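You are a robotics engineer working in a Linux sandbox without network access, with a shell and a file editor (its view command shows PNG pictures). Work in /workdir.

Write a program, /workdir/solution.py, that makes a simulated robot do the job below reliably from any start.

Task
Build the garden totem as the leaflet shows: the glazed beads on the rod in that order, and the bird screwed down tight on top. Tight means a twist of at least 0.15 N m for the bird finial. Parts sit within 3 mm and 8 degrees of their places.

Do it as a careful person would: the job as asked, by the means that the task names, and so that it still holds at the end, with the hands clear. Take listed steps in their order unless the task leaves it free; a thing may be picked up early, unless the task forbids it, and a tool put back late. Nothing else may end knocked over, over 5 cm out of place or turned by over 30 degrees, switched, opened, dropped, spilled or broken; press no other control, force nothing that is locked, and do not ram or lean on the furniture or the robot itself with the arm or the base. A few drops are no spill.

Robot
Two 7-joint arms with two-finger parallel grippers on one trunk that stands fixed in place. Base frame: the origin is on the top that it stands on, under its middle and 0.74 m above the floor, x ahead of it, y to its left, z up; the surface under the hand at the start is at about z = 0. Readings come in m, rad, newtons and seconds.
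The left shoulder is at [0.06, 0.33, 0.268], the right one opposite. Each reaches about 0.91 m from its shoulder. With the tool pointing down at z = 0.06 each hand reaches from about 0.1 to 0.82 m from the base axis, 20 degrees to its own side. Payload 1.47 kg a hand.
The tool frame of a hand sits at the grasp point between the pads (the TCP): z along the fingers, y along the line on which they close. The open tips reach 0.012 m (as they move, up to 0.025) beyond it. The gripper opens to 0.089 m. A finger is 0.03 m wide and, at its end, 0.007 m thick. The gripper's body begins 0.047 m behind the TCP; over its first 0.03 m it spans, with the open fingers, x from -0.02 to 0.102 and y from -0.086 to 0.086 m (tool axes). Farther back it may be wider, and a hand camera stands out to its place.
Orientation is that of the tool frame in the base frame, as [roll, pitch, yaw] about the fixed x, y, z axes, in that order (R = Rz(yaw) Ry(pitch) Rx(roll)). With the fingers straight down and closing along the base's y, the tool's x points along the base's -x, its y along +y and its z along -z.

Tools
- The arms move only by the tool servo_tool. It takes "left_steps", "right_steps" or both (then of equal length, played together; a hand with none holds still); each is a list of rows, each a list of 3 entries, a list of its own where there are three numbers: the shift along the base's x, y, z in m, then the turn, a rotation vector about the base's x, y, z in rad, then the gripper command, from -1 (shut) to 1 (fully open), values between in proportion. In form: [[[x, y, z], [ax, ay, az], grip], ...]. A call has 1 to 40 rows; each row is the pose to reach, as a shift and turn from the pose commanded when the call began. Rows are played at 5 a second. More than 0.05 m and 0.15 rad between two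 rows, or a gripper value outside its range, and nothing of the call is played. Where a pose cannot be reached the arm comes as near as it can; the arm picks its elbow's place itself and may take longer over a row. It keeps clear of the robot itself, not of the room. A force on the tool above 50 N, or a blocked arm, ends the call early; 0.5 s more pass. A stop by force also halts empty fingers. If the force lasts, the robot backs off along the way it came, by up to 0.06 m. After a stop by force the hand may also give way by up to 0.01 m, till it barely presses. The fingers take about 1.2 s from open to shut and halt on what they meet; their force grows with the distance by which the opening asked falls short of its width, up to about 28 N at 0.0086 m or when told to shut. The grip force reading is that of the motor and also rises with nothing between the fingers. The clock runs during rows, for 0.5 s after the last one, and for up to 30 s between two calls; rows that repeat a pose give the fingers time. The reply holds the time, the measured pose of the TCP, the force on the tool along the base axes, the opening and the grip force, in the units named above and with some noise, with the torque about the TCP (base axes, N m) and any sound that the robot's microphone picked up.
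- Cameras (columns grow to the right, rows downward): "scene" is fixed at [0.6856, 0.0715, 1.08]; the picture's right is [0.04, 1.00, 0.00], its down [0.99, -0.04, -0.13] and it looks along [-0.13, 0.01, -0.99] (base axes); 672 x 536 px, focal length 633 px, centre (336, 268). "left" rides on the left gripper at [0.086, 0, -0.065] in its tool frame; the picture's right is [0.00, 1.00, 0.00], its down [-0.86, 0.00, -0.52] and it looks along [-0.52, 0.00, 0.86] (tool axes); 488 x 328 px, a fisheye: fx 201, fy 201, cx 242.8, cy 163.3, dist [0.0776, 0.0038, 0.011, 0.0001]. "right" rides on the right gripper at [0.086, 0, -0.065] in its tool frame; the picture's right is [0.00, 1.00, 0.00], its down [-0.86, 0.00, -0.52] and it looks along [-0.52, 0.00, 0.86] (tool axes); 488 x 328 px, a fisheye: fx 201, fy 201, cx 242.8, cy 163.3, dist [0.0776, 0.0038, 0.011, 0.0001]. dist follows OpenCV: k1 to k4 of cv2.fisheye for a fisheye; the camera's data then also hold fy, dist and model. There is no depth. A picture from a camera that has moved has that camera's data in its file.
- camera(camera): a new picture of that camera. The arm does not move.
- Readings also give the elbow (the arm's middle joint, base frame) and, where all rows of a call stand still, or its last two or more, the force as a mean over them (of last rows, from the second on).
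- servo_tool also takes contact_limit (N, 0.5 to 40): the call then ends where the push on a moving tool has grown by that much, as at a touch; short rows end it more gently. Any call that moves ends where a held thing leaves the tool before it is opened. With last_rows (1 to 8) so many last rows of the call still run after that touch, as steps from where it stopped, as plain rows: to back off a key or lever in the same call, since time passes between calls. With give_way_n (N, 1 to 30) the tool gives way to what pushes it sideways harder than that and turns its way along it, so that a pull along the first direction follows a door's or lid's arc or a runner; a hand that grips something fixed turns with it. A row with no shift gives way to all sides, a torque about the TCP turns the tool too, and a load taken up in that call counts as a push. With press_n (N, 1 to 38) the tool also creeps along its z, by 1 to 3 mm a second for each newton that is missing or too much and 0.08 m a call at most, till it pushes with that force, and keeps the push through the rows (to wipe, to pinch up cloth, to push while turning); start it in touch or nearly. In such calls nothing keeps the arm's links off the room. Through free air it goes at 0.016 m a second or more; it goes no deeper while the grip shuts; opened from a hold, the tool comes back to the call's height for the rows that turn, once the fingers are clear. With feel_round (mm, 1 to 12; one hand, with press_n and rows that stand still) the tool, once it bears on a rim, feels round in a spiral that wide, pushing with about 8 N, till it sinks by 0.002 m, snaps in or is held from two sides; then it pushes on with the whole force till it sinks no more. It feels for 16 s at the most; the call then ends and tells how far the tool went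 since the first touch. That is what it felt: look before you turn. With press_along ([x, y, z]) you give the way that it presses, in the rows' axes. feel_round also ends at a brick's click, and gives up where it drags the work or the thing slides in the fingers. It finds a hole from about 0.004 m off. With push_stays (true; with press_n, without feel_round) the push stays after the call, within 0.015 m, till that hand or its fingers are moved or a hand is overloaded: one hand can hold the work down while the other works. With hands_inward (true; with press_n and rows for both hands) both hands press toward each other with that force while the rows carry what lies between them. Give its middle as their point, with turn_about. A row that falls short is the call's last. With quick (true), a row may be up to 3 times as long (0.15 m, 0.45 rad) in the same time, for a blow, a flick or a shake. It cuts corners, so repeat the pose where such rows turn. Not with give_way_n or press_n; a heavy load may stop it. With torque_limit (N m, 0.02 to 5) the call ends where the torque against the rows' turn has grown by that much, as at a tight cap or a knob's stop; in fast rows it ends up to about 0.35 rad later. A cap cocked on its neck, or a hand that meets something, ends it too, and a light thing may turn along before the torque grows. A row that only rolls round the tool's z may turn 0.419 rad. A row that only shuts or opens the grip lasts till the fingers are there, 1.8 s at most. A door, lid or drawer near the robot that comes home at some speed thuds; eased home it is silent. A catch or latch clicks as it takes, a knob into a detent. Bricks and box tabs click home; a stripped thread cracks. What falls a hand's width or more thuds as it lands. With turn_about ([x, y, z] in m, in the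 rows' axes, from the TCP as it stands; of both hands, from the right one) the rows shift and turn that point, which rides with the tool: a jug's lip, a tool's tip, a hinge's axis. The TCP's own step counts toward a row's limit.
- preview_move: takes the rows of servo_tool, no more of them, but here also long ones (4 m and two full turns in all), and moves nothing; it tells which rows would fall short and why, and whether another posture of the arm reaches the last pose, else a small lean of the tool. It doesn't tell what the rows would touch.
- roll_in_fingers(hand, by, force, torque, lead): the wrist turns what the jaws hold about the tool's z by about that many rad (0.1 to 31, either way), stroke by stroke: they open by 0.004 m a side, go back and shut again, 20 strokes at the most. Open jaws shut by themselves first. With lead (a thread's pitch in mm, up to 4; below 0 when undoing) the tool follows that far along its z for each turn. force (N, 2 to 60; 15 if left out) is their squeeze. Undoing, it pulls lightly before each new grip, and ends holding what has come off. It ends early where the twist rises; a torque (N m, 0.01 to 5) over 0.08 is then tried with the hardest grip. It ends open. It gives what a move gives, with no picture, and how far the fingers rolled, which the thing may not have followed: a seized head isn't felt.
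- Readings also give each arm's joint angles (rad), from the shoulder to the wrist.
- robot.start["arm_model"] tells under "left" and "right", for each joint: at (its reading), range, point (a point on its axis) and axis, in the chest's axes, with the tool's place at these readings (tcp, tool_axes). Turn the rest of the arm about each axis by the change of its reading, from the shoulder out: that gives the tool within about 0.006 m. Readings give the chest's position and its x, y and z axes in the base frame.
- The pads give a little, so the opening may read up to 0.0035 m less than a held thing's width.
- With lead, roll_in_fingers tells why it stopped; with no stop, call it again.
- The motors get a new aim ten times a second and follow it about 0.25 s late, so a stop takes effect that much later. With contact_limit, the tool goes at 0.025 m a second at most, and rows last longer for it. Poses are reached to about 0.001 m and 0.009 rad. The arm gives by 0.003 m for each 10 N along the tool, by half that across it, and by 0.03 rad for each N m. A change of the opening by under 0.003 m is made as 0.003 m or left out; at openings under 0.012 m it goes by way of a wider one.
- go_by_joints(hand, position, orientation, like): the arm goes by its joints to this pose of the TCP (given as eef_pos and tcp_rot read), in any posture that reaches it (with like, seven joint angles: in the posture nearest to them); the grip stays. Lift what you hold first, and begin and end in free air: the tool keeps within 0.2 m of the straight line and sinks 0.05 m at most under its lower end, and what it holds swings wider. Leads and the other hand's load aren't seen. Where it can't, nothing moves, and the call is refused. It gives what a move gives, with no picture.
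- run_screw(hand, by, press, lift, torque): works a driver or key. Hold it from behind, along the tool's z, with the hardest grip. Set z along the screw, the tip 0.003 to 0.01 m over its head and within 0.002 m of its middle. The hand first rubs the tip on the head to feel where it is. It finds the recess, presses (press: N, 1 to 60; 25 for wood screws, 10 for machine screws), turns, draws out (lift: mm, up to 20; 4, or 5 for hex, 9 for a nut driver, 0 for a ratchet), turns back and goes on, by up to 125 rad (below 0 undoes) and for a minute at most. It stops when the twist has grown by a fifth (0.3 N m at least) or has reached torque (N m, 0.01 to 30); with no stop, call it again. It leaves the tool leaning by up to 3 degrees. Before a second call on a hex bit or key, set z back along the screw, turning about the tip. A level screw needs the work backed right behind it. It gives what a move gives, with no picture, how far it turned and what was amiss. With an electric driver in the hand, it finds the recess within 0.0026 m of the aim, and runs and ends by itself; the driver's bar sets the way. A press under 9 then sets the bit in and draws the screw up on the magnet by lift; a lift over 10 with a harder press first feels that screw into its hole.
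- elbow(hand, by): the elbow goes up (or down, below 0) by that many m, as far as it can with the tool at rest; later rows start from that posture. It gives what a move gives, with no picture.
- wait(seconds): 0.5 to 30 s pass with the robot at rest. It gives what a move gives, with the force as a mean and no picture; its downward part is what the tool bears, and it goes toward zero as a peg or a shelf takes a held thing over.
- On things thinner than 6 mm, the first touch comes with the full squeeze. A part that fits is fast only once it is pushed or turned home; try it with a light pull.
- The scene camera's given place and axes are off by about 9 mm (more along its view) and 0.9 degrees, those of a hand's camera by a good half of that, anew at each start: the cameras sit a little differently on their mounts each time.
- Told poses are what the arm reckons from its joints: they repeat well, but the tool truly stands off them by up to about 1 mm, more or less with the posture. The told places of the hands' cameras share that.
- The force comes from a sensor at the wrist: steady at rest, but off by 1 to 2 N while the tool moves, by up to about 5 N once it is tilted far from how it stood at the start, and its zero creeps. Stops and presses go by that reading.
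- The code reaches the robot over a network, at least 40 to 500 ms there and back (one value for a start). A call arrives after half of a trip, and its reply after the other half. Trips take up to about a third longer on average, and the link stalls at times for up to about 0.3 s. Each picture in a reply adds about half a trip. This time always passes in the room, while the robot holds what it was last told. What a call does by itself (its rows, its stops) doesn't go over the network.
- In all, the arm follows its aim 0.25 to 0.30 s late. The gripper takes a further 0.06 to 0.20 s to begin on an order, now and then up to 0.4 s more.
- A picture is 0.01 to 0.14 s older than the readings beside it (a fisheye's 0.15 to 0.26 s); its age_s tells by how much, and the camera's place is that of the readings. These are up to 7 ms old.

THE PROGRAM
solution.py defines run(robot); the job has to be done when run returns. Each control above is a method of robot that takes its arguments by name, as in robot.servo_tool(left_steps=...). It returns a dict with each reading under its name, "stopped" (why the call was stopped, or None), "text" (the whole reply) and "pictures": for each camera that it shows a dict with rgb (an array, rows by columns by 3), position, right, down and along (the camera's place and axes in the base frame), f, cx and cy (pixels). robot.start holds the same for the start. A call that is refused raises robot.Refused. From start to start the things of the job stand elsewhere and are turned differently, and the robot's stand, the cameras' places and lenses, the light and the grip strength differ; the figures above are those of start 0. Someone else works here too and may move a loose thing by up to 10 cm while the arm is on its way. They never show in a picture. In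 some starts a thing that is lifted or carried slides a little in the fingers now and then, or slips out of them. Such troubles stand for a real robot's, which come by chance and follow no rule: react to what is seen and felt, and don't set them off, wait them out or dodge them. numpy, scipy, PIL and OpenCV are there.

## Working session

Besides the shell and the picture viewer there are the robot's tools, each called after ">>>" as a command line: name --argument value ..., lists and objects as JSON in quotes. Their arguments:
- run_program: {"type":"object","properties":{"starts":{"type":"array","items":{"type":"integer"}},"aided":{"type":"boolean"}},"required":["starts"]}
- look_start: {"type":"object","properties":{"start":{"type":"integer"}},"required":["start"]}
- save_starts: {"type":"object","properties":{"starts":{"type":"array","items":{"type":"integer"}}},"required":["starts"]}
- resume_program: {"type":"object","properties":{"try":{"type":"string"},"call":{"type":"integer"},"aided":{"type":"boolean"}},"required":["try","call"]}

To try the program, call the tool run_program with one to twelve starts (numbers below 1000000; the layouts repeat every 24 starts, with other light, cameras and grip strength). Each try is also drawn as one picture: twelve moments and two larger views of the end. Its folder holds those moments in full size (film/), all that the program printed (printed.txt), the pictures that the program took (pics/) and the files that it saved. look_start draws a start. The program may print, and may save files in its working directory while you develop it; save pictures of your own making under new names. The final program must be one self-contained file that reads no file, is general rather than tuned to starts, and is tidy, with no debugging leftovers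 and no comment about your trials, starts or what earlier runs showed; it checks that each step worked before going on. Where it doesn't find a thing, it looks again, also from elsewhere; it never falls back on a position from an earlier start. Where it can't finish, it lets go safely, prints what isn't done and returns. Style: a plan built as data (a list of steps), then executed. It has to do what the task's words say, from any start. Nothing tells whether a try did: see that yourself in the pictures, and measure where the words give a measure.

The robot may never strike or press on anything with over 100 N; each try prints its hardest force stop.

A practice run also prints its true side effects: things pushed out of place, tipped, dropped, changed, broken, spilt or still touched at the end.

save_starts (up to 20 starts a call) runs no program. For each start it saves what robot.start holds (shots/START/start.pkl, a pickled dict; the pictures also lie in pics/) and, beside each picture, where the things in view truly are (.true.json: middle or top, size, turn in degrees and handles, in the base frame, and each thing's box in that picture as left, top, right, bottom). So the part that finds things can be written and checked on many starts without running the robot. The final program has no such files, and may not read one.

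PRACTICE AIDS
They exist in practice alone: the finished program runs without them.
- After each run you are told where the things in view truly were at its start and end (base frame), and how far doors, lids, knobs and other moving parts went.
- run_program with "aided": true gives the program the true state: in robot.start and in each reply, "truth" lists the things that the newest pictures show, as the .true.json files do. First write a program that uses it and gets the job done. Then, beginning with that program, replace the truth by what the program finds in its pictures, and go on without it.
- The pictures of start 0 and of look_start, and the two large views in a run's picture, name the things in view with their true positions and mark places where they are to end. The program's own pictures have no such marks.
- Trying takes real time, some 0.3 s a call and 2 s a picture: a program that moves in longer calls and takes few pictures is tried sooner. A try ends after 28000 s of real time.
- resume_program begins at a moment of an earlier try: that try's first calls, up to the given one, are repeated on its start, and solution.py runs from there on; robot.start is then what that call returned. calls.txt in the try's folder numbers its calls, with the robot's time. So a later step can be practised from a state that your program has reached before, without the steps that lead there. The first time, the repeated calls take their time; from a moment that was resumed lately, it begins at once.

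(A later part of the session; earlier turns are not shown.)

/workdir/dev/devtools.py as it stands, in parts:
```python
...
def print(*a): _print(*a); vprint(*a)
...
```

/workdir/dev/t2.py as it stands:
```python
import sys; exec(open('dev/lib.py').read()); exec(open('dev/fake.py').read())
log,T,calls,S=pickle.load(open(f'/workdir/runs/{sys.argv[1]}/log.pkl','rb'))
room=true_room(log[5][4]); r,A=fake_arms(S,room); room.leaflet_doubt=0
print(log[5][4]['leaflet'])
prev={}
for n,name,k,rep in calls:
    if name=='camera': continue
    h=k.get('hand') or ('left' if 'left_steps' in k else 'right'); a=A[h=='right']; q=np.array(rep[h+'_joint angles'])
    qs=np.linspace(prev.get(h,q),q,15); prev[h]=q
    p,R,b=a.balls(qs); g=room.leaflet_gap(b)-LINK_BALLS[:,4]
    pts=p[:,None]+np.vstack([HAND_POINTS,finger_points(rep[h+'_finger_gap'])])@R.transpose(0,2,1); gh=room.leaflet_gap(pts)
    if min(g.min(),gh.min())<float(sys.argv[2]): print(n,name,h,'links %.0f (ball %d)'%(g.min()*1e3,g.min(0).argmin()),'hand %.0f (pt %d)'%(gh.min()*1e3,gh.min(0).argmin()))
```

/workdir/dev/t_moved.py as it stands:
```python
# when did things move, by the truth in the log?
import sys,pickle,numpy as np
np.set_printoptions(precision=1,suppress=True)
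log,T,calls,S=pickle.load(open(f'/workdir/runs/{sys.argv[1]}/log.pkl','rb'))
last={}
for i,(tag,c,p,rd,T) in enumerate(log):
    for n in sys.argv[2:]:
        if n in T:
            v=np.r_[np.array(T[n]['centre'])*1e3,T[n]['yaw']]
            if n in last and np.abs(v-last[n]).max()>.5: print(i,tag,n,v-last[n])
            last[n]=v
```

```bash
cd /workdir && for s in 96 103 37 40 62 82; do echo "== $s"; grep '^## roll' runs/024_start$s/log.txt | awk '{n++; a[n]=$0} END{print a[1]; for(i=n-3;i<=n;i++) print a[i]; print n}' | sed 's/True//;s/## roll//;s/[][(),]//g' | cut -c1-150; done
```

```text
== 96
 3.14 0.435 0.04 0.12 90.0 0 0.435 0.039 0.249 165.0 0  0.434  0.0398 0.2659 0.6 3.2 0.0 -0.24 -0.04 0.02
 0.05 0.436 0.04 0.12 90.0 0 0.435 0.041 0.242 -45.0 0  0.4352 0.0404 0.2581 -3.3 -3.8 14.6 0.0 0.11 0.25
 0.05 0.436 0.04 0.12 90.0 0 0.435 0.041 0.242 -48.0 0  0.4352 0.0404 0.2581 -3.5 -4.2 14.6 0.02 0.04 0.3
 0.05 0.436 0.04 0.12 90.0 0 0.436 0.041 0.242 -51.0 0  0.4353 0.0404 0.2581 -3.5 -3.8 14.7 0.0 0.13 0.29
 0.05 0.436 0.041 0.12 90.0 0 0.435 0.041 0.242 -52.0 0  0.4351 0.0404 0.2579 -2.2 -3.3 14.4 0.0 0.06 0.35
26
== 103
 3.14 0.435 0.09 0.12 90.0 0 0.435 0.09 0.249 -46.0 0  0.4354 0.0891 0.2656 2.7 2.6 0.5 -0.13 0.12 0.02
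 0.05 0.435 0.09 0.12 90.0 0 0.435 0.09 0.242 85.0 0  0.4356 0.0896 0.259  -6.1 -6.1 15.6 0.03 -0.01 0.21
 0.05 0.435 0.09 0.12 90.0 0 0.435 0.09 0.242 82.0 0  0.4355 0.0896 0.2589 -3.8 -4.8 14.9 -0.05 0.16 0.23
 0.05 0.435 0.09 0.12 90.0 0 0.435 0.09 0.242 80.0 0  0.4355 0.0897 0.2589 -2.9 -4.0 13.6 -0.02 0.03 0.29
 0.05 0.435 0.09 0.12 90.0 0 0.435 0.09 0.242 77.0 0  0.4356 0.0897 0.2589 -3.4 -4.4 15.2 -0.06 0.03 0.35
20
== 37
 3.14 0.46 0.185 0.12 180.0 0 0.46 0.185 0.249 -104.0 0  0.4601 0.1843 0.2659 -1.6 -3.7 2.3 -0.03 0.06 0.0
 0.05 0.46 0.185 0.12 180.0 0 0.46 0.185 0.242 43.0 0  0.4606 0.1851 0.2583 -0.7 1.5 14.3 -0.02 0.12 0.28
 0.05 0.46 0.185 0.12 180.0 0 0.46 0.185 0.242 43.0 0  0.4604 0.185  0.2579 -1.3 0.6 14.3 0.06 0.03 0.28
 0.05 0.46 0.185 0.12 180.0 0 0.46 0.185 0.242 43.0 0  0.4604 0.185  0.2574 -1.1 0.8 14.2 -0.01 0.05 0.28
 0.05 0.46 0.185 0.12 180.0 0 0.46 0.185 0.242 42.0 0  0.4605 0.1852 0.2569 -1.4 0.8 14.6 0.0 0.03 0.32
27
== 40
 3.14 0.435 -0.01 0.12 90.0 0 0.435 -0.01 0.249 58.0 0   0.4342 -0.0113  0.2661 -2.5 -5.3 0.9 0.02 0.12 0.03
 0.05 0.436 -0.01 0.12 90.0 0 0.436 -0.01 0.242 -148.0 0   0.436  -0.01    0.2587 -4.5 2.7 13.7 0.09 -0.06 0.23
 0.05 0.436 -0.011 0.12 90.0 0 0.436 -0.01 0.242 -151.0 0   0.4361 -0.0101  0.2587 -4.9 3.0 15.2 0.11 0.03 0.29
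 0.05 0.436 -0.011 0.12 90.0 0 0.436 -0.01 0.242 -154.0 0   0.4361 -0.0102  0.2587 -5.2 3.0 15.4 0.14 -0.03 0.3
 0.05 0.436 -0.011 0.12 90.0 0 0.436 -0.01 0.242 -157.0 0   0.4362 -0.0102  0.2587 -4.4 2.6 13.8 0.09 -0.02 0.33
24
== 62
 3.07 0.44 -0.185 0.12 0.0 0 0.44 -0.185 0.249 -147.0 0   0.4413 -0.1845  0.2616 0.7 3.3 -0.1 -0.1 -0.05 0.01
 0.05 0.441 -0.186 0.12 0.0 0 0.44 -0.186 0.242 0.0 0   0.4411 -0.1857  0.2567 -1.7 2.9 14.3 -0.05 -0.11 0.16
 0.05 0.441 -0.186 0.12 0.0 0 0.44 -0.186 0.242 0.0 0   0.4413 -0.1857  0.2562 -2.8 5.7 14.7 -0.1 -0.04 0.18
 0.05 0.441 -0.186 0.12 0.0 0 0.44 -0.186 0.242 -1.0 0   0.4412 -0.1856  0.2555 -3.6 5.9 14.2 -0.14 -0.09 0.23
 0.05 0.441 -0.186 0.12 0.0 0 0.44 -0.186 0.242 -3.0 0   0.4413 -0.1856  0.2553 -2.8 3.6 13.4 -0.17 -0.08 0.29
23
== 82
 3.14 0.435 0.09 0.12 90.0 0 0.435 0.09 0.249 -30.0 0  0.4342 0.0908 0.2656 -2.8 -0.3 0.2 0.23 0.03 -0.01
 0.05 0.436 0.091 0.12 90.0 0 0.436 0.09 0.242 120.0 0  0.4361 0.0903 0.2569 -3.3 -4.1 14.5 -0.06 0.18 0.27
 0.05 0.436 0.091 0.12 90.0 0 0.436 0.09 0.242 118.0 0  0.436  0.0903 0.2567 -1.6 -2.3 14.3 0.0 0.15 0.29
 0.05 0.436 0.091 0.12 90.0 0 0.436 0.09 0.242 116.0 0  0.4359 0.0904 0.2565 -1.8 -1.9 14.4 0.03 0.15 0.28
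 0.05 0.436 0.091 0.12 90.0 0 0.436 0.09 0.242 114.0 0  0.4359 0.0903 0.2563 -2.4 -1.3 14.5 0.01 0.09 0.31
28
```

```bash
cd /workdir && python3 dev/t_moved.py 024_start40 leaflet foot | grep -v 360; python3 dev/t2.py 024_start40 0.03; awk '/>> locate bird/{f=1} f' runs/024_start40/log.txt | grep -E '^(##|>>|Tr)|go_by' | grep -v '## roll' | cut -c1-190 | head -60
```

```text
{'name': 'garden totem leaflet', 'centre': [0.193, 0.004, 0.133], 'size': [0.42, 0.193, 0.265], 'yaw': 88.0, 'tilt': 0, 'foot_top_z': [0.0, 0.265]}
106 servo_tool right links 27 (ball 2) hand 214 (pt 90)
107 servo_tool right links 21 (ball 2) hand 201 (pt 90)
108 servo_tool right links 21 (ball 2) hand 197 (pt 90)
109 servo_tool right links 21 (ball 2) hand 197 (pt 90)
294 servo_tool left links 25 (ball 3) hand 182 (pt 75)
295 servo_tool left links 21 (ball 3) hand 175 (pt 84)
296 servo_tool left links 21 (ball 3) hand 169 (pt 84)
297 servo_tool left links 21 (ball 3) hand 169 (pt 84)
414 servo_tool left links -37 (ball 13) hand 0 (pt 0)
>> locate bird t=549 call 265
   [266] go_by r t=550.8 p=[0.3998, -0.4467, 0.3531] F=[0.5, -0.1, 0.4] T=[0.01, 0.07, 0.01] gap=0.05 g=0.1 [ 1.36  0.42 -1.87  1.74  0.13  1.86  1.71] dq=0.05 
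   [267] go_by r t=552.2 p=[0.2594, -0.677, 0.3798] F=[0.4, -0.4, 0.1] T=[0.03, 0.08, 0.03] gap=0.05 g=0.1 [ 0.94  0.45 -2.26  1.85  0.35  1.6   2.02] dq=0.07 
   [268] go_by l t=554.9 p=[0.5788, 0.1654, 0.371] F=[-0.5, 0.0, 0.1] T=[0.01, -0.05, 0.02] gap=0.0688 g=0.1 [ 1.34  0.22 -1.13  1.54  0.11  1.34 -1.06] dq=0.07 
   [269] go_by l t=556.4 p=[0.4722, 0.1236, 0.116] F=[-0.1, -0.8, -0.1] T=[0.12, 0.0, 0.02] gap=0.0688 g=0.1 [ 1.23  0.38 -0.74  1.99  0.06  1.11 -0.72] dq=0.05 
   [272] go_by l t=560.4 p=[0.4836, 0.1967, 0.1166] F=[-0.8, 0.0, -0.2] T=[0.02, -0.1, 0.03] gap=0.0688 g=0.0 [ 0.87  0.25 -0.71  2.12  0.47  1.07  0.67] dq=0.04 
## locate bird [0.457  0.1615 0.0265] err [1.  0.5 0.5] tilt 96 96
>> take bird t=562 call 274
   [275] go_by l t=565.3 p=[0.4625, 0.1894, 0.1202] F=[-0.2, 0.0, -0.3] T=[0.03, -0.01, 0.01] gap=0.0688 g=0.0 [ 1.17  0.11 -0.81  2.27 -0.    0.89  1.92] dq=0.03 
## grasp bird left [4.45 0.  ] cost 0.0 prefit q 0.87 [1.  0.5 0.5]
## gap bird 0.6 miss [-0.2 -0.  -0.3]
>> hand_over bird t=579 call 281
   [282] go_by l t=583.8 p=[0.4803, 0.06, 0.2945] F=[-0.3, -0.1, -0.7] T=[0.04, -0.03, 0.02] gap=0.0296 g=28.1 [ 1.19  0.09 -0.66  1.77  0.09  1.31  2.06] dq=0.12 
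   [283] go_by l t=586.1 p=[0.5072, -0.1212, 0.1644] F=[-0.7, -0.1, -0.8] T=[0.04, -0.09, 0.05] gap=0.0296 g=28.1 [ 1.12  0.58 -0.54  1.55  0.66  1.04  1.8 ] dq=0.00 
   [284] go_by r t=588.8 p=[0.4901, -0.273, 0.1957] F=[0.7, -0.4, 1.1] T=[-0.17, 0.06, 0.14] gap=0.05 g=0.0 [ 1.45 -0.97 -1.7   2.33  0.38  0.9   1.44] dq=0.04 
Trouble in the step 'screw the bird down tight': the bird is not to be made out in the fingers
>> put_down bird t=599 call 291
   [292] go_by r t=601.2 p=[0.2603, -0.6765, 0.38] F=[0.5, -0.5, 0.8] T=[0.07, 0.07, 0.03] gap=0.05 g=0.0 [ 0.93  0.46 -2.26  1.85  0.36  1.6   2.01] dq=0.08 
   [293] go_by l t=603.5 p=[0.4877, -0.1413, 0.119] F=[-0.7, -0.1, -1.0] T=[0.04, -0.08, 0.02] gap=0.0296 g=27.6 [ 1.18  0.86 -0.55  1.18  0.38  1.32  2.2 ] dq=0.01 
>> locate bird t=616 call 297
   [298] go_by l t=618.2 p=[0.7099, 0.2054, 0.358] F=[-0.4, 0.5, 0.1] T=[-0.04, -0.02, -0.01] gap=0.0436 g=0.2 [ 1.08  0.58 -1.1   1.38  0.19  1.04  1.99] dq=0.03 
   [299] go_by l t=621.2 p=[0.2609, 0.6762, 0.3799] F=[-0.7, -0.1, -0.1] T=[0.03, -0.09, 0.02] gap=0.0436 g=0.1 [ 0.92  0.47 -2.25  1.85  0.36  1.6   2.01] dq=0.09 
   [300] go_by r t=623.7 p=[0.5018, -0.2072, 0.1152] F=[0.6, -0.4, 0.8] T=[0.0, 0.06, 0.06] gap=0.05 g=0.0 [ 2.09 -0.51 -1.88  2.18 -0.24  0.87  1.53] dq=0.02 
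   [303] go_by r t=628.9 p=[0.4985, -0.1252, 0.1163] F=[0.4, -0.6, 0.6] T=[0.1, 0.04, 0.01] gap=0.05 g=0.0 [ 1.16  0.46 -0.72  1.89  0.11  1.14 -0.78] dq=0.05 
## locate bird [ 0.4856 -0.1702  0.027 ] err [ 0.6 -0.2  1. ] tilt 96 96
>> take bird t=630 call 305
   [306] go_by r t=633.4 p=[0.4899, -0.1428, 0.1205] F=[0.5, 0.1, 0.4] T=[-0.03, 0.07, 0.02] gap=0.05 g=0.1 [ 0.98  0.18 -0.63  2.19  0.3   0.83 -1.4 ] dq=0.07 
## grasp bird right [4.45 0.  ] cost 0.0 prefit q 0.92 [ 0.6 -0.2  1. ]
## gap bird 1.0 miss [ 0.6 -0.   0.1]
>> hand_over bird t=646 call 312
   [313] go_by r t=653.0 p=[0.5184, 0.1002, 0.3931] F=[0.8, -0.6, -0.2] T=[0.02, 0.09, 0.08] gap=0.03 g=27.6 [ 0.97  0.37 -0.52  1.26  0.67  1.38  0.86] dq=0.02 
   [314] go_by r t=655.2 p=[0.4279, 0.2104, 0.15] F=[0.9, -0.4, 0.3] T=[-0.05, 0.13, 0.11] gap=0.03 g=27.8 [ 1.23  0.48 -0.34  1.79  0.73  0.57  2.04] dq=0.01 
   [315] go_by l t=658.4 p=[0.4366, 0.355, 0.2077] F=[-1.1, -0.3, -0.4] T=[-0.01, -0.05, 0.15] gap=0.0436 g=0.0 [ 1.28 -0.8  -1.66  2.21  0.23  1.28  0.93] dq=0.02 
## grasp bird left 0 cost 0.0 prefit q 0.69 [ 0.9  1.1 -0.2]
## gap bird 1.6 miss [-0.3 -0.3 -0.5]
   [327] go_by r t=684.4 p=[0.4124, -0.1089, 0.3517] F=[0.8, -0.5, 0.1] T=[0.05, 0.09, -0.07] gap=0.0428 g=0.0 [ 1.28  0.5  -0.96  1.23  0.15  2.17  2.35] dq=0.03 
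   [328] go_by r t=686.9 p=[0.2597, -0.6768, 0.3803] F=[0.8, -0.3, 0.4] T=[0.04, 0.14, 0.02] gap=0.0428 g=0.1 [ 0.92  0.46 -2.25  1.84  0.35  1.6   2.02] dq=0.09 
>> set_on_rod bird t=687 call 328
   [329] go_by l t=690.3 p=[0.4555, 0.0241, 0.3074] F=[-0.7, -0.4, -0.4] T=[0.08, -0.09, 0.02] gap=0.0276 g=27.9 [ 1.75  0.16 -1.17  1.73  0.14  1.35  1.6 ] dq=0.01 
## foot True left q 0.68 err [ 0.4 -0.7  0. ] kept [ 0.6 -0.1  0. ]
## slid bird set_on_rod bird call 335 [-1.9 -0.1  0.1] tilt 3
## entered bird calls 9 off [0.9 2.6]
>> tighten  t=709 call 338
>> run_down  t=711 call 339
>> confirm bird t=874 call 414
Trouble in the step 'screw the bird down tight': there is no way to look at the totem
>> confirm bird t=874 call 414
Trouble in the step 'screw the bird down tight': there is no way to look at the totem
>> confirm bird t=874 call 414
Trouble in the step 'screw the bird down tight': there is no way to look at the totem
>> confirm bird t=874 call 414
Trouble in the step 'screw the bird down tight': there is no way to look at the totem
>> confirm bird t=874 call 414
Trouble in the step 'screw the bird down tight': there is no way to look at the totem
>> confirm bird t=874 call 414
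Trouble in the step 'screw the bird down tight': there is no way to look at the totem
>> confirm bird t=874 call 414
Trouble in the step 'screw the bird down tight': there is no way to look at the totem
>> confirm bird t=874 call 414
Trouble in the step 'screw the bird down tight': there is no way to look at the totem
```

```bash
cd /workdir && grep -E '^   \[(33[89]|34[0-3]|40[5-9]|41[0-9])\]' runs/024_start40/log.txt | cut -c1-260; python3 - <<'E'
import pickle,numpy as np
np.set_printoptions(precision=2,suppress=True,linewidth=170)
log,T,calls,S=pickle.load(open('/workdir/runs/024_start40/log.pkl','rb'))
for n,name,k,rep in calls:
    if n in(338,412,413,414): print(n,np.array(rep['left_joint angles']),rep['left_tcp_rot'],len(k['left_steps']),np.array(k['left_steps'][-1][:2]).ravel())
print(calls[-1][3]['text'][-400:])
E
```

```text
   [338] servo l t=708.7 p=[0.4364, -0.0078, 0.2669] F=[-0.9, -0.1, -0.1] T=[0.02, -0.09, 0.02] gap=0.0276 g=27.3   stopped in row 5 (left hand): the force on the tool changed by as much as was asked; the commanded pose now lies on the row's line, as far along
   [339] servo l t=710.8 p=[0.4364, -0.0077, 0.2669] F=[-0.7, 0.1, -0.1] T=[0.0, -0.09, 0.03] gap=0.0888 g=0.1   
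   [340] servo l t=712.1 p=[0.4364, -0.0077, 0.2669] F=[-0.6, 0.0, 0.1] T=[0.01, -0.06, 0.03] gap=0.0888 g=0.0   
   [341] servo l t=713.5 p=[0.4364, -0.0077, 0.2669] F=[-0.8, 0.2, -0.1] T=[-0.01, -0.1, 0.02] gap=0.0888 g=0.1   
   [342] servo l t=714.8 p=[0.4364, -0.0077, 0.2669] F=[-0.6, 0.1, 0.2] T=[0.0, -0.07, 0.02] gap=0.0888 g=0.0   
   [343] servo l t=717.5 p=[0.4363, -0.0077, 0.2669] F=[-1.6, 0.4, 0.2] T=[0.03, -0.11, 0.02] gap=0.0276 g=27.9   
   [405] servo l t=856.8 p=[0.4358, -0.0097, 0.2587] F=[-6.7, 4.8, 14.8] T=[0.08, -0.09, 0.16] gap=0.0276 g=27.9   
   [406] servo l t=858.1 p=[0.4358, -0.0098, 0.2587] F=[-4.9, 3.2, 15.4] T=[0.15, -0.05, 0.21] gap=0.0276 g=28.2   
   [407] servo l t=859.5 p=[0.4358, -0.0098, 0.2586] F=[-4.5, 2.8, 13.9] T=[0.09, -0.07, 0.19] gap=0.0276 g=28.1   
   [408] servo l t=860.8 p=[0.436, -0.01, 0.2587] F=[-4.7, 2.5, 13.9] T=[0.13, -0.08, 0.23] gap=0.0276 g=27.7   
   [409] servo l t=862.1 p=[0.436, -0.01, 0.2587] F=[-4.5, 2.7, 13.7] T=[0.09, -0.06, 0.23] gap=0.0276 g=27.9   
   [410] servo l t=863.5 p=[0.4361, -0.0101, 0.2587] F=[-4.9, 3.0, 15.2] T=[0.11, 0.03, 0.29] gap=0.0276 g=28.0   
   [411] servo l t=864.8 p=[0.4361, -0.0102, 0.2587] F=[-5.2, 3.0, 15.4] T=[0.14, -0.03, 0.3] gap=0.0276 g=27.7   
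   [412] servo l t=866.1 p=[0.4362, -0.0102, 0.2587] F=[-4.4, 2.6, 13.8] T=[0.09, -0.02, 0.33] gap=0.0276 g=27.3   
   [413] servo l t=868.2 p=[0.4354, -0.01, 0.2494] F=[-0.5, -0.3, -0.4] T=[0.07, -0.06, 0.01] gap=0.0884 g=0.1   
   [414] servo l t=874.1 p=[0.4362, -0.0069, 0.3169] F=[-0.6, -0.2, -0.6] T=[0.06, -0.07, 0.01] gap=0.0884 g=0.1   left hand out of reach, approached as far as the arm can: row 17 (row 17: joint 7 at its end (1 is at the shoulder); short by 0.003 m and 0.052 r
338 [ 1.75  0.2  -1.1   1.81  0.18  1.25  1.64] [3.141, -0.005, 1.04] 5 [ 0. -0. -0. -0.  0.  0.]
412 [ 1.17  0.11 -0.45  1.83  0.05  1.2  -1.99] [-3.136, 0.007, -2.688] 3 [ 0.   -0.   -0.    0.   -0.   -0.05]
413 [ 1.17  0.12 -0.45  1.85  0.04  1.18 -1.99] [3.138, 0.01, -2.697] 3 [0 0 0 0 0 0]
414 [ 0.02  1.58  2.44  1.55 -1.6   2.44 -3.06] [-3.14, -0.002, 1.674] 24 [ 0.    0.    0.09  0.01  0.02 -2.55]
ft_torque: [0.04, 0.11, 0.01]
right_finger_gap: 0.0428
right_grip_force: 0.1
right_joint angles: [0.916, 0.466, -2.25, 1.845, 0.354, 1.604, 2.012]
right_elbow: [0.1549, -0.274, 0.5451]
left joints allow a turn about the tool's z of: [0.0, -6.109]
the left upper arm leant on something, up to 13 N
chest position: [-0.0, -0.0001, 0.2679]
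chest axes: [[1.0, 0.0, 0.0], [0.0, 1.0, 0.0], [0.0, 0.0, 1.0]]
```

```bash
cd /workdir && grep -h -o -E 'heard: [a-z, ]+|leant on[^|]*|out of reach[^(]*' runs/024_*/log.txt runs/019_*/log.txt | sort | uniq -c; grep -B7 -A3 'Trouble' runs/024_start96/log.txt | cut -c1-200; grep -B12 -A1 'made out' runs/024_start40/log.txt | cut -c1-160
```

```text
      1 leant on something, up to 13 N
      1 leant on something, up to 16 N
      1 leant on something, up to 7 N
      1 out of reach, approached as far as the arm can: row 13 
      1 out of reach, approached as far as the arm can: row 14 
      1 out of reach, approached as far as the arm can: row 16 
      2 out of reach, approached as far as the arm can: row 17 
      1 out of reach, approached as far as the arm can: row 19 
>> take disc t=159 call 92
   [93] go_by r t=163.9 p=[0.5346, -0.2529, 0.1147] F=[-0.5, -0.4, -0.7] T=[0.09, -0.04, -0.02] gap=0.0889 g=0.0 [ 2.45 -0.94 -2.14  1.49 -0.27  1.61  0.87] dq=0.02 
   [94] servo r t=165.5 p=[0.5346, -0.253, 0.1148] F=[-0.5, -0.4, -0.5] T=[0.09, -0.06, -0.03] gap=0.0722 g=0.0   
   [95] servo r t=166.5 p=[0.5346, -0.253, 0.1148] F=[-0.4, -0.7, -0.6] T=[0.12, -0.04, -0.04] gap=0.0722 g=0.0   
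   [96] pic 21 right take disc
## grasp disc right [10.   0.7] cost 3.1 prefit q 0.90 [0.1 1.  0.6]
   [97] servo r t=170.2 p=[0.535, -0.2536, 0.0511] F=[-0.1, -1.4, 1.3] T=[0.11, -0.07, -0.03] gap=0.0722 g=0.1   stopped in row 3 (right hand): the force on the tool changed by as much as was asked; t
Trouble in the step 'put the disc bead on the rod': the right hand was stopped in row 3 (right hand): the force on the tool changed by as much as was asked; the commanded pose now lies on the row's li
   [98] servo r t=171.4 p=[0.5352, -0.2538, 0.0513] F=[-0.1, -1.7, 1.3] T=[0.15, -0.06, -0.06] gap=0.0722 g=0.0   
   [99] servo r t=174.9 p=[0.534, -0.2525, 0.1146] F=[-0.3, -0.8, -0.5] T=[0.13, -0.04, -0.05] gap=0.0722 g=0.1   
>> locate disc t=175 call 99
--
   [276] servo l t=500.5 p=[0.3707, 0.3889, 0.0328] F=[0.3, 0.1, 0.4] T=[-0.03, 0.04, 0.02] gap=0.0429 g=0.2   
   [277] servo l t=502.3 p=[0.3708, 0.389, 0.0328] F=[0.3, 0.3, 0.7] T=[-0.04, 0.07, 0.02] gap=0.0296 g=25.1   
## gap bird 0.6 miss [-0.2  0.7  0.5]
   [278] servo l t=503.9 p=[0.3727, 0.3899, 0.0622] F=[0.5, -0.2, 0.3] T=[0.01, 0.1, 0.01] gap=0.0 g=10.5   stopped in row 2 (left hand): the held thing left the tool; the commanded pose is now the me
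## slid bird take bird call 278 [ 3.6 -3.1 30.8] tilt 2
   [279] servo l t=506.7 p=[0.3749, 0.3906, 0.1067] F=[0.4, 0.2, 0.0] T=[-0.04, 0.06, 0.01] gap=0.0 g=20.2   
## slid bird take bird call 279 [ 3.9 -2.4 75.4] tilt 2
Trouble in the step 'screw the bird down tight': the bird has slipped out of the fingers
   [280] servo l t=508.4 p=[0.3749, 0.3906, 0.1066] F=[0.3, 0.2, -0.2] T=[-0.05, 0.04, 0.02] gap=0.0 g=20.1   
>> locate bird t=508 call 280
   [281] go_by l t=510.3 p=[0.3791, 0.406, 0.1162] F=[0.5, -0.2, 0.4] T=[0.06, 0.08, 0.02] gap=0.0 g=19.9 [ 1.75  0.5  -2.15  2.66  0.88  1.02  0.92] dq=0.07 
## gap bird 0.6 miss [-0.2 -0.  -0.3]
   [281] servo l t=579.0 p=[0.4636, 0.1889, 0.1207] F=[-0.4, 0.0, -0.8] T=[0.03, -0.04, 0.01] gap=0.0296 g=28.6   
>> hand_over bird t=579 call 281
   [282] go_by l t=583.8 p=[0.4803, 0.06, 0.2945] F=[-0.3, -0.1, -0.7] T=[0.04, -0.03, 0.02] gap=0.0296 g=28.1 [ 1.19  0.09 -0.66  1.77  0.09  1.31  2.06] dq=0.
   [283] go_by l t=586.1 p=[0.5072, -0.1212, 0.1644] F=[-0.7, -0.1, -0.8] T=[0.04, -0.09, 0.05] gap=0.0296 g=28.1 [ 1.12  0.58 -0.54  1.55  0.66  1.04  1.8 ] dq
   [284] go_by r t=588.8 p=[0.4901, -0.273, 0.1957] F=[0.7, -0.4, 1.1] T=[-0.17, 0.06, 0.14] gap=0.05 g=0.0 [ 1.45 -0.97 -1.7   2.33  0.38  0.9   1.44] dq=0.04 
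   [285] servo r t=590.1 p=[0.4901, -0.2732, 0.1956] F=[0.7, -0.1, 1.0] T=[-0.15, 0.05, 0.13] gap=0.05 g=0.0   
   [286] servo r t=591.2 p=[0.4901, -0.2732, 0.1956] F=[0.8, 0.0, 0.9] T=[-0.16, 0.05, 0.15] gap=0.05 g=0.1   
   [287] pic 50 right hand_over bird
   [288] servo r t=594.6 p=[0.4898, -0.2728, 0.1962] F=[0.8, -0.1, 1.2] T=[-0.21, 0.05, 0.15] gap=0.05 g=0.0   
   [289] servo r t=595.7 p=[0.4898, -0.2728, 0.1962] F=[0.8, 0.0, 1.3] T=[-0.22, 0.05, 0.16] gap=0.05 g=0.1   
   [290] pic 51 right hand_over bird
Trouble in the step 'screw the bird down tight': the bird is not to be made out in the fingers
   [291] servo l t=598.8 p=[0.5072, -0.1209, 0.1644] F=[-0.8, -0.1, -0.7] T=[0.05, -0.1, 0.05] gap=0.0296 g=28.4   
```

```bash
cd /workdir && grep -B6 -A1 'Trouble' runs/024_start37/log.txt | cut -c1-200
```

```text
   [61] servo l t=117.9 p=[0.1138, 0.1308, 0.0399] F=[-0.1, 0.1, 0.7] T=[-0.05, -0.02, -0.01] gap=0.0563 g=22.4   
## gap drum 0.7 miss [ 0.2 -0.1  0.1]
   [62] servo l t=121.0 p=[0.1136, 0.1311, 0.0912] F=[0.2, 0.3, 1.0] T=[-0.1, -0.01, 0.02] gap=0.0213 g=1.5   stopped in row 3 (left hand): the held thing left the tool; the commanded pose is now the 
## slid drum take drum call 62 [31.4 -2.5 40.2] tilt -0
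   [63] servo l t=123.2 p=[0.1133, 0.1318, 0.1148] F=[0.1, 0.4, 0.8] T=[-0.11, -0.02, 0.02] gap=0.0 g=13.3   
## slid drum take drum call 63 [47.2 -2.5 57.7] tilt -0
Trouble in the step 'put the drum bead on the rod': the drum has slipped out of the fingers
   [64] servo l t=125.3 p=[0.1133, 0.1318, 0.1147] F=[0.2, 0.4, 0.9] T=[-0.12, -0.01, 0.03] gap=0.0 g=13.1   
--
   [78] servo l t=152.6 p=[0.1148, 0.1357, 0.1152] F=[-0.3, 0.2, 0.9] T=[-0.09, -0.07, -0.02] gap=0.07 g=0.0   
   [79] servo l t=153.9 p=[0.1148, 0.1356, 0.1153] F=[-0.2, 0.3, 0.8] T=[-0.1, -0.05, -0.01] gap=0.07 g=0.0   
   [80] pic 19 left take drum
## grasp drum left [8.  0.7] cost 3.7 prefit q 0.72 [0.  0.8 0. ]
   [81] servo l t=158.8 p=[0.1143, 0.136, 0.04] F=[0.0, 0.5, 1.0] T=[-0.14, -0.04, 0.01] gap=0.07 g=0.0   
   [82] servo l t=161.3 p=[0.1142, 0.1352, 0.0403] F=[0.2, -0.1, 0.9] T=[-0.06, -0.01, 0.0] gap=0.0 g=15.7   
Trouble in the step 'put the drum bead on the rod': the fingers did not close on the drum as expected
   [83] servo l t=163.8 p=[0.1142, 0.1351, 0.0403] F=[0.3, -0.1, 0.8] T=[-0.06, 0.0, 0.01] gap=0.0696 g=0.0   
```

```bash
cd /workdir && wc -l src/*.py && cat src/60_arm.py
```

```text
  105 src/10_geometry.py
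   92 src/20_things.py
  195 src/30_vision.py
   47 src/35_survey.py
  103 src/37_parts.py
   74 src/40_room.py
   72 src/50_chain.py
  367 src/60_arm.py
  191 src/70_scout.py
  234 src/75_grasps.py
  318 src/80_job.py
 1798 total


# ---------------------------------------------------------------- one arm

OPEN = 0.0888
PAD = 0.015              # half width of a finger
SLACK = 0.007            # room beside each open finger
TRAVEL_ROOM = 0.02
EYE, GAZE = np.array([0.086, 0, -0.065]), unit([-0.517, 0, 0.856])      # the hand camera, in tool axes


def finger_tip(gap):
    """How far the finger tips reach beyond the TCP at an opening."""
    return np.sqrt(0.055 ** 2 - (gap / 2 - 0.009) ** 2) - 0.030


def finger_points(gap):
    """Points on both fingers, in tool axes."""
    tip, across = finger_tip(gap), [-PAD, 0.0, PAD]
    one = np.vstack([grid(across, [0, 0.007], [0]), grid(across[::2], [0, 0.008], [-0.014]),
                     grid(across[::2], [0, 0.014], [-0.024]), grid(across[::2], [0.02], [-0.04]),
                     grid(across, [0.034], [-0.058])]) + [0, gap / 2, tip]
    return np.vstack([one, one * [1, -1, 1]])


def palm_gap(points):
    """Distance from points in tool axes to the hand's body, its camera and the block on its back."""
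    return np.minimum.reduce([box_gap(points, [-0.02, -0.07, -0.1], [0.02, 0.07, -0.047]),
                              box_gap(points, [0.02, -0.02, -0.1], [0.118, 0.02, -0.052]),
                              box_gap(points, [-0.056, -0.017, -0.113], [0.0, 0.017, -0.077]),
                              box_gap(points, [-0.0375, -0.04, -0.3], [0.0375, 0.04, -0.1])])


HAND_POINTS = np.vstack([grid([-0.02, 0.02], [-0.05, -0.025, 0, 0.025, 0.05], [-0.047, -0.077]),
                         grid([-0.02, 0.02], [-0.07, 0.07], [-0.075]),
                         grid([-0.0375, 0.0375], [-0.02, 0, 0.02], [-0.105, -0.15]),
                         grid([0.0], [-0.055, 0.055], [-0.145]),
                         grid([-0.056], [-0.017, 0.017], [-0.077, -0.113]),
                         grid([0.05], [-0.02, 0.02], [-0.075]),
                         grid([0.074, 0.106], [-0.023, 0, 0.023], [-0.048]),
                         grid([0.123], [-0.023, 0, 0.023], [-0.085])])
# Balls that cover the links: from joint point, to joint point, share of the way, offset along the link's hinge, radius.
LINK_BALLS = np.array([(0, 2, 0.0, 0.068, 0.058), (0, 2, 0.2, 0.068, 0.058), (0, 2, 0.4, 0.05, 0.06),
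                       (0, 2, 0.45, 0, 0.06), (0, 2, 0.75, 0, 0.06), (3, 4, 0.0, 0.04, 0.062), (3, 4, 0.0, -0.04, 0.062),
                       (3, 4, 0.25, 0, 0.09), (3, 4, 0.5, 0, 0.085), (3, 4, 0.75, 0, 0.09), (3, 4, 1.0, 0, 0.085),
                       (5, 6, 0.5, 0, 0.07), (6, 6, 0.0, -0.09, 0.055), (6, 6, 0.0, 0, 0.05)])
POST_RADIUS, COLUMN_RADIUS = 0.08, 0.068


class Arm:
    """Motion of one arm, with checks of its way against the room and the robot itself."""

    def __init__(self, robot, name, room, readings):
        self.robot, self.name, self.room, self.readings = robot, name, room, readings
        self.chain = Chain(robot.start["arm_model"][name], np.array(robot.start["chest position"]))
        self.camera = Camera(robot, name)
        self.other = None
        self.grip = 1.0
        self.load = self.held = None        # the name of the part in the fingers, and its pose in tool axes
        self.width = OPEN                   # the width of that part between the fingers
        self.way_out = []                   # poses that lead from a tight place back into free air
        self.parked = False
        self.random = np.random.default_rng(0)

    def reading(self, key):
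        return np.array(self.readings[f"{self.name}_{key}"])

    @property
    def q(self):
        return self.reading("joint angles")

    @property
    def pose(self):
        return Pose(self.reading("eef_pos"), Rotation.from_euler("xyz", self.reading("tcp_rot")).as_matrix())

    @property
    def gap(self):
        return float(self.reading("finger_gap"))

    @property
    def wrench(self):
        """The force and the torque on the tool."""
        return np.array([self.reading("contact_force"), self.reading("ft_torque")])

    @property
    def holds(self):
        return self.load is not None and self.gap > 0.6 * self.width

    def check_hold(self):
        if not self.holds:
            raise Trouble(f"the {self.load} has slipped out of the fingers")

    def call(self, tool, **arguments):
        """Work one of the robot's controls; tells why the call was stopped, if it was."""
        self.parked = False
        reply = getattr(self.robot, tool)(**arguments)
        self.readings.update(reply)
        return reply["stopped"]

    # ---- checking postures and ways

    def balls(self, q):
        """Tool places and axes, and the middles of the link balls."""
        p, R, points, axes = self.chain.forward(q)
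        first, last = LINK_BALLS[:, :2].astype(int).T
        a, b, side = points[:, first], points[:, last], axes[:, np.maximum(first, 1)] * self.chain.axes[0, 2]
        return p, R, a + LINK_BALLS[:, 2, None] * (b - a) + LINK_BALLS[:, 3, None] * side

    def column_gap(self, points):
        return cylinder_gap(points - self.chain.shoulder * [1, 1, 0], COLUMN_RADIUS, 0, 0.32)

    def body_gap(self, points):
        """Distance to the robot's post and the other arm."""
        p, R, balls = self.other.balls(self.other.q[None])
        centres = np.vstack([balls[0], Pose(p[0], R[0]).outward([[0, 0, -0.04], [0.06, 0, -0.09]])])
        radii = np.r_[LINK_BALLS[:, 4], 0.09, 0.06]
        gap = (np.linalg.norm(points[..., None, :] - centres, axis=-1) - radii).min(-1)
        return np.minimum.reduce([gap, cylinder_gap(points, POST_RADIUS, 0, 1), self.other.column_gap(points)])

    def link_room(self, q):
        """Least distance of the links from everything else."""
        balls, room, radii = self.balls(q)[2], self.room, LINK_BALLS[:, 4]
        gap = np.minimum.reduce([balls[..., 2] - PARTS_TOP + 0.02, room.totem_gap(balls), room.furniture_gap(balls),
                                 self.body_gap(balls) + 0.02]) - radii
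        return np.minimum(gap.min(1), (self.column_gap(balls[:, -4:]) - radii[-4:] + 0.02).min(1))

    def hand_room(self, p, R, gaps, skip=None):
        """Least distance of the hand from the ground and totem, and from everything else."""
        local = np.vstack([HAND_POINTS] + [finger_points(gap) for gap in gaps])
        points, room = p[:, None] + local @ R.transpose(0, 2, 1), self.room
        others = np.minimum.reduce([room.parts_gap(points, skip), room.furniture_gap(points), self.column_gap(points)])
        return np.minimum(room.ground_gap(points), room.totem_gap(points)).min(1), others.min(1)

    def free_room(self, q):
        """Least distance of the whole arm, with what it holds, from everything else and from the layer of parts."""
        p, R, _ = self.balls(q)
        room, local = self.room, np.vstack([HAND_POINTS, finger_points(self.gap)])
        points = p[:, None] + local @ R.transpose(0, 2, 1)
        rod = room.foot.p + np.arange(0.06, ROD_TOP, 0.02)[:, None] * UP
        hand = p[:, None] + np.array([[0, 0, -0.03], [0.06, 0, -0.09]]) @ R.transpose(0, 2, 1)
        gaps = [points[..., 2] - PARTS_TOP, room.totem_gap(points), room.furniture_gap(points), self.column_gap(points),
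                palm_gap((rod - p[:, None]) @ R), self.body_gap(hand) - 0.07, room.totem_gap(p[:, None]) - self.gap / 2]
        if self.load:
            held = (p + R @ self.held.p)[:, None]
            gaps += [gap - SHAPES[self.load].bound
                     for gap in (held[..., 2] - PARTS_TOP, room.totem_gap(held), room.furniture_gap(held))]
        return np.minimum.reduce([self.link_room(q)] + [gap.min(1) for gap in gaps])

    def turret_range(self):
        """How far the first joint can turn either way before the shoulder comes near the furniture."""
        turns = np.linspace(self.chain.low[0], self.chain.high[0], 120)
        q = np.tile(self.q, (len(turns) + 1, 1))
        q[1:, 0] = turns
        gap = self.room.furniture_gap(self.balls(q)[2][:, 0]) - LINK_BALLS[0, 4]
        blocked = turns[gap[1:] < min(1.3 * TRAVEL_ROOM, gap[0])]
        return (blocked[blocked < q[0, 0]].max(initial=turns[0]) + 0.05,
                blocked[blocked > q[0, 0]].min(initial=turns[-1]) - 0.05)

    def best_postures(self, ways):
        """For each way (tool poses joined by straight lines) the best first posture and its cost."""
        costs, postures = np.full(len(ways), np.inf), np.zeros((len(ways), 7))
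        if not ways:
            return costs, postures
        first, owner = self.chain.postures([way[0] for way in ways], self.q, self.turret_range())
        if not len(first):
            return costs, postures
        q, good = first, np.ones(len(first), bool)
        spare, room, moved = self.chain.spare(q), self.link_room(q), np.zeros(len(q))
        good &= room > 0.5 * TRAVEL_ROOM
        for k in range(1, len(ways[0])):
            for share in (0.33, 0.67, 1.0):
                poses = [way[k - 1].toward(way[k], share) for way in ways]
                after, reached = self.chain.follow(q, np.array([pose.p for pose in poses])[owner],
                                                   np.array([pose.R for pose in poses])[owner], 4)
                moved += np.abs(after - q).max(1)
                q, good = after, good & reached
                spare, room = np.minimum(spare, self.chain.spare(q)), np.minimum(room, self.link_room(q))
        cost = (0.15 * np.linalg.norm(first - self.q, axis=1) + 0.6 * moved
                + 4 * np.maximum(0.5 - spare, 0) + 25 * np.maximum(0.05 - room, 0))
        cost[~good | (spare < 0.1) | (room < 0.005)] = np.inf
        for k in np.argsort(-cost):
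            costs[owner[k]], postures[owner[k]] = cost[k], first[k]
        return costs, postures

    def legs_clear(self, starts, ends, ease):
        """Which moves by joints stay clear, and close enough to the straight line for the robot to accept them."""
        share = np.linspace(0, 1, 24)
        q = starts[:, None] + share[:, None] * (ends - starts)[:, None]
        p = self.chain.forward(q.reshape(-1, 7))[0].reshape(len(q), -1, 3)
        line = p[:, :1] + share[:, None] * (p[:, -1:] - p[:, :1])
        good = (np.linalg.norm(p - line, axis=-1).max(1) < 0.17)
        good &= p[..., 2].min(1) > np.minimum(p[:, 0, 2], p[:, -1, 2]) - 0.04
        if good.any():
            room = self.free_room(q[good].reshape(-1, 7)).reshape(good.sum(), -1)
            gone = np.linalg.norm(p[good][:, :, None] - ease[0], axis=-1)
            good[good] = (room >= np.minimum(TRAVEL_ROOM, (ease[1] + 0.15 * gone).min(-1))).all(1)
        return good

    def stopovers(self, ends, count):
        """Free postures scattered about the way between two postures, mostly higher up."""
        random = self.random
        share = np.clip(random.uniform(-0.25, 1.25, (count, 1)), 0, 1)
        scatter = random.uniform(0, 1, (count, 1))
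        q = ends[0] + share * (ends[1] - ends[0]) + scatter * random.normal(0, 0.4, (count, 7))
        q = np.clip(q, self.chain.low + 0.15, self.chain.high - 0.15)
        first, last = self.chain.forward(ends)[0]
        p = first + share * (last - first) + scatter * random.normal(0, 0.12, (count, 3)) * [1, 1, 0]
        p[:, 2] += random.uniform(0, 1, count) * np.maximum(0.45 - p[:, 2], 0.08)
        q, reached = self.chain.follow(q, p, self.chain.forward(q)[1], 10, self.turret_range())
        q = q[reached & (self.chain.spare(q) > 0.1)]
        return q[self.free_room(q) > 1.2 * TRAVEL_ROOM]

    def route(self, goal):
        """Postures that lead from the present one to the goal through free air, if there are any."""
        ends = np.array([self.q, goal])
        ease = self.chain.forward(ends)[0], self.free_room(ends) - 4 * MM
        if self.legs_clear(ends[:1], ends[1:], ease)[0]:
            return [goal]
        for count in (30, 120, 400):
            nodes = np.vstack([ends, self.stopovers(ends, count)])
            lengths = 1 + np.linalg.norm(nodes[:, None] - nodes, axis=-1) ** 1.3
            clear = np.zeros(lengths.shape, bool)
            a, b = np.repeat([0, 1], len(nodes)), np.tile(np.arange(len(nodes)), 2)
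            for _ in range(count):
                clear[a, b] = clear[b, a] = good = self.legs_clear(nodes[a], nodes[b], ease)
                lengths[a[~good], b[~good]] = lengths[b[~good], a[~good]] = np.inf
                way, before = [0], dijkstra(lengths, indices=1, return_predecessors=True)[1]
                while before[way[-1]] >= 0:
                    way.append(before[way[-1]])
                if way[-1] != 1:
                    break
                a, b = np.array(way[:-1]), np.array(way[1:])
                a, b = a[~clear[a, b]], b[~clear[a, b]]
                if not len(a):
                    return list(nodes[way[1:]])
        return None

    # ---- moving

    def go(self, q, halvings=2):
        """Go by joints to a posture. A move that the robot refuses is made in halves, at last as a straight line."""
        p, R, _, _ = self.chain.forward(q[None])
        try:
            stopped = self.call("go_by_joints", hand=self.name, position=p[0].tolist(),
                                orientation=roll_pitch_yaw(R[0]).tolist(), like=q.tolist())
        except self.robot.Refused:
            if halvings:
                self.go((self.q + q) / 2, halvings - 1)
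                return self.go(q, halvings - 1)
            stopped = self.slide(Pose(p[0], R[0]))
        if stopped:
            raise Trouble(f"the {self.name} arm was {stopped}")

    def travel(self, postures, costs):
        """Go by joints to the cheapest of some postures that there is a way to; tells which one it was."""
        costs, route = np.array(costs, float), None
        for _ in range(4):
            if route is None and np.isfinite(costs).any():
                k = int(np.argmin(costs))
                route = self.route(postures[k])
                costs += 3 * (np.linalg.norm((postures - postures[k])[:, :6], axis=1) < 1.2)
                costs[k] = np.inf
        if route is None:
            raise OutOfReach(f"the {self.name} arm finds no clear way")
        for q in route:
            self.go(q)
        return k

    def begin(self, ways, extra_costs=0.0):
        """Go to the beginning of the best of some ways; gives that way."""
        costs, postures = self.best_postures(ways)
        return ways[self.travel(postures, costs + extra_costs)]

    def park(self):
        """Go where the arm is out of the other's way and off the parts."""
        if self.parked:
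            return
        around = self.chain.shoulder * [1, 1, 0] + 0.38 * UP
        poses = [Pose(around + radius * out, leaning(np.arctan2(out[1], out[0]) + heading, 0))
                 for out in CIRCLE[CIRCLE[:, 0] > -0.1] for radius in (0.3, 0.4) for heading in (-0.8, 0.8, -2.2, 2.2)]
        costs, postures = self.best_postures([[pose] for pose in poses])
        places = self.room.board.inward([pose.p for pose in poses])
        costs += 25 * np.maximum(0.33 - box_gap(places, -BOARD - UP, BOARD + UP), 0)
        costs += 25 * np.maximum(0.5 - np.linalg.norm(places[:, :2], axis=1), 0)
        costs[(self.free_room(postures) < TRAVEL_ROOM) | (places[:, 1] < 0.16 - self.room.back)] = np.inf
        self.travel(postures, costs)
        self.parked = True

    def play(self, rows, **limits):
        return self.call("servo_tool", **{f"{self.name}_steps": rows}, **limits)

    def slide(self, *poses, step=0.025, rest=2, **limits):
        """Move the tool in straight lines through the poses."""
        start = last = self.pose
        rows = []
        for pose in poses:
            count = max(np.linalg.norm(pose.p - last.p) / step,
                        np.linalg.norm(turn_vector(pose.R @ last.R.T)) / 0.12, 1)
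            for share in np.linspace(0, 1, int(np.ceil(count - 1e-6)) + 1)[1:]:
                between = last.toward(pose, share)
                rows.append([(between.p - start.p).tolist(), turn_vector(between.R @ start.R.T).tolist(), self.grip])
            last = pose
        return self.play(rows + rows[-1:] * rest, **limits)

    def shift(self, by, **options):
        return self.slide(self.pose.shifted(by), **options)

    def ease(self, pose):
        """Move slowly to a pose that should be reached without a touch."""
        stopped = self.slide(pose, contact_limit=8)
        if stopped:
            raise Trouble(f"the {self.name} hand was {stopped}")

    def settle(self, *poses):
        """Move through poses, and once more to the last if the tool has missed it by more than its usual play."""
        self.slide(*poses)
        if np.linalg.norm(poses[-1].p - self.pose.p) > 0.9 * MM:
            self.slide(poses[-1])

    def side_push(self, idle):
        """The level part of the force on the tool, beyond the wrench `idle`; nothing if it is too faint to tell."""
        push = (self.wrench - idle)[0] * [1, 1, 0]
        return push * (np.linalg.norm(push) > 0.45)

    def feel_down(self, level, idle, step, limit, righting=False):
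        """Give way to the push from the side, then go down to a level or till the force has grown by the limit.

        With `righting` the held part is also turned about its middle, as far as a rod that it jams on urges.
        """
        push, part = self.side_push(idle), self.pose @ self.held
        force, torque = self.wrench - idle
        tilting = (torque - np.cross(part.p - self.pose.p, force)) * [1, 1, 0]
        angle = 0.04 * (righting and np.linalg.norm(tilting) > 0.1)
        way = unit(push) * min(0.5 + 0.4 * np.linalg.norm(push), 2) * MM
        aside = Pose(part.p + way, turn(angle * unit(tilting)) @ part.R) @ self.held.inverse()
        return self.slide(aside, aside.shifted((level - aside.p[2]) * UP), step=step, contact_limit=limit)

    def rest(self, rows=2):
        self.play([[[0, 0, 0], [0, 0, 0], self.grip]] * rows)

    def set_gap(self, gap):
        self.grip = float(np.clip(2 * gap / OPEN - 1, -1, 1))
        self.rest(3)

    def roll(self, angle, sink=0.0, **limits):
        """Turn the tool about its own z while it sinks."""
        axis = self.pose.axis
        shares = np.linspace(0, 1, int(abs(angle) / 0.4) + 2)[1:]
        rows = [[(share * sink * axis).tolist(), (share * angle * axis).tolist(), self.grip] for share in shares]
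        return self.play(rows + rows[-1:] * 2, **limits)

    def withdraw(self):
        """Leave a tight place by the way noted on going in. Fingers that carry nothing open first."""
        way, self.way_out = self.way_out, []
        if way and not self.load:
            self.set_gap(self.width + 2 * SLACK)
        if way and all(self.slide(*way, contact_limit=15) for _ in range(3)):
            raise Trouble(f"the {self.name} hand was stopped on its way out")

    def let_go(self, *way_out):
        self.load, self.way_out = None, list(way_out)
        self.withdraw()

    def view(self):
        """A picture from the hand's camera, once the arm has come to rest."""
        self.rest()
        return self.camera.view()
```

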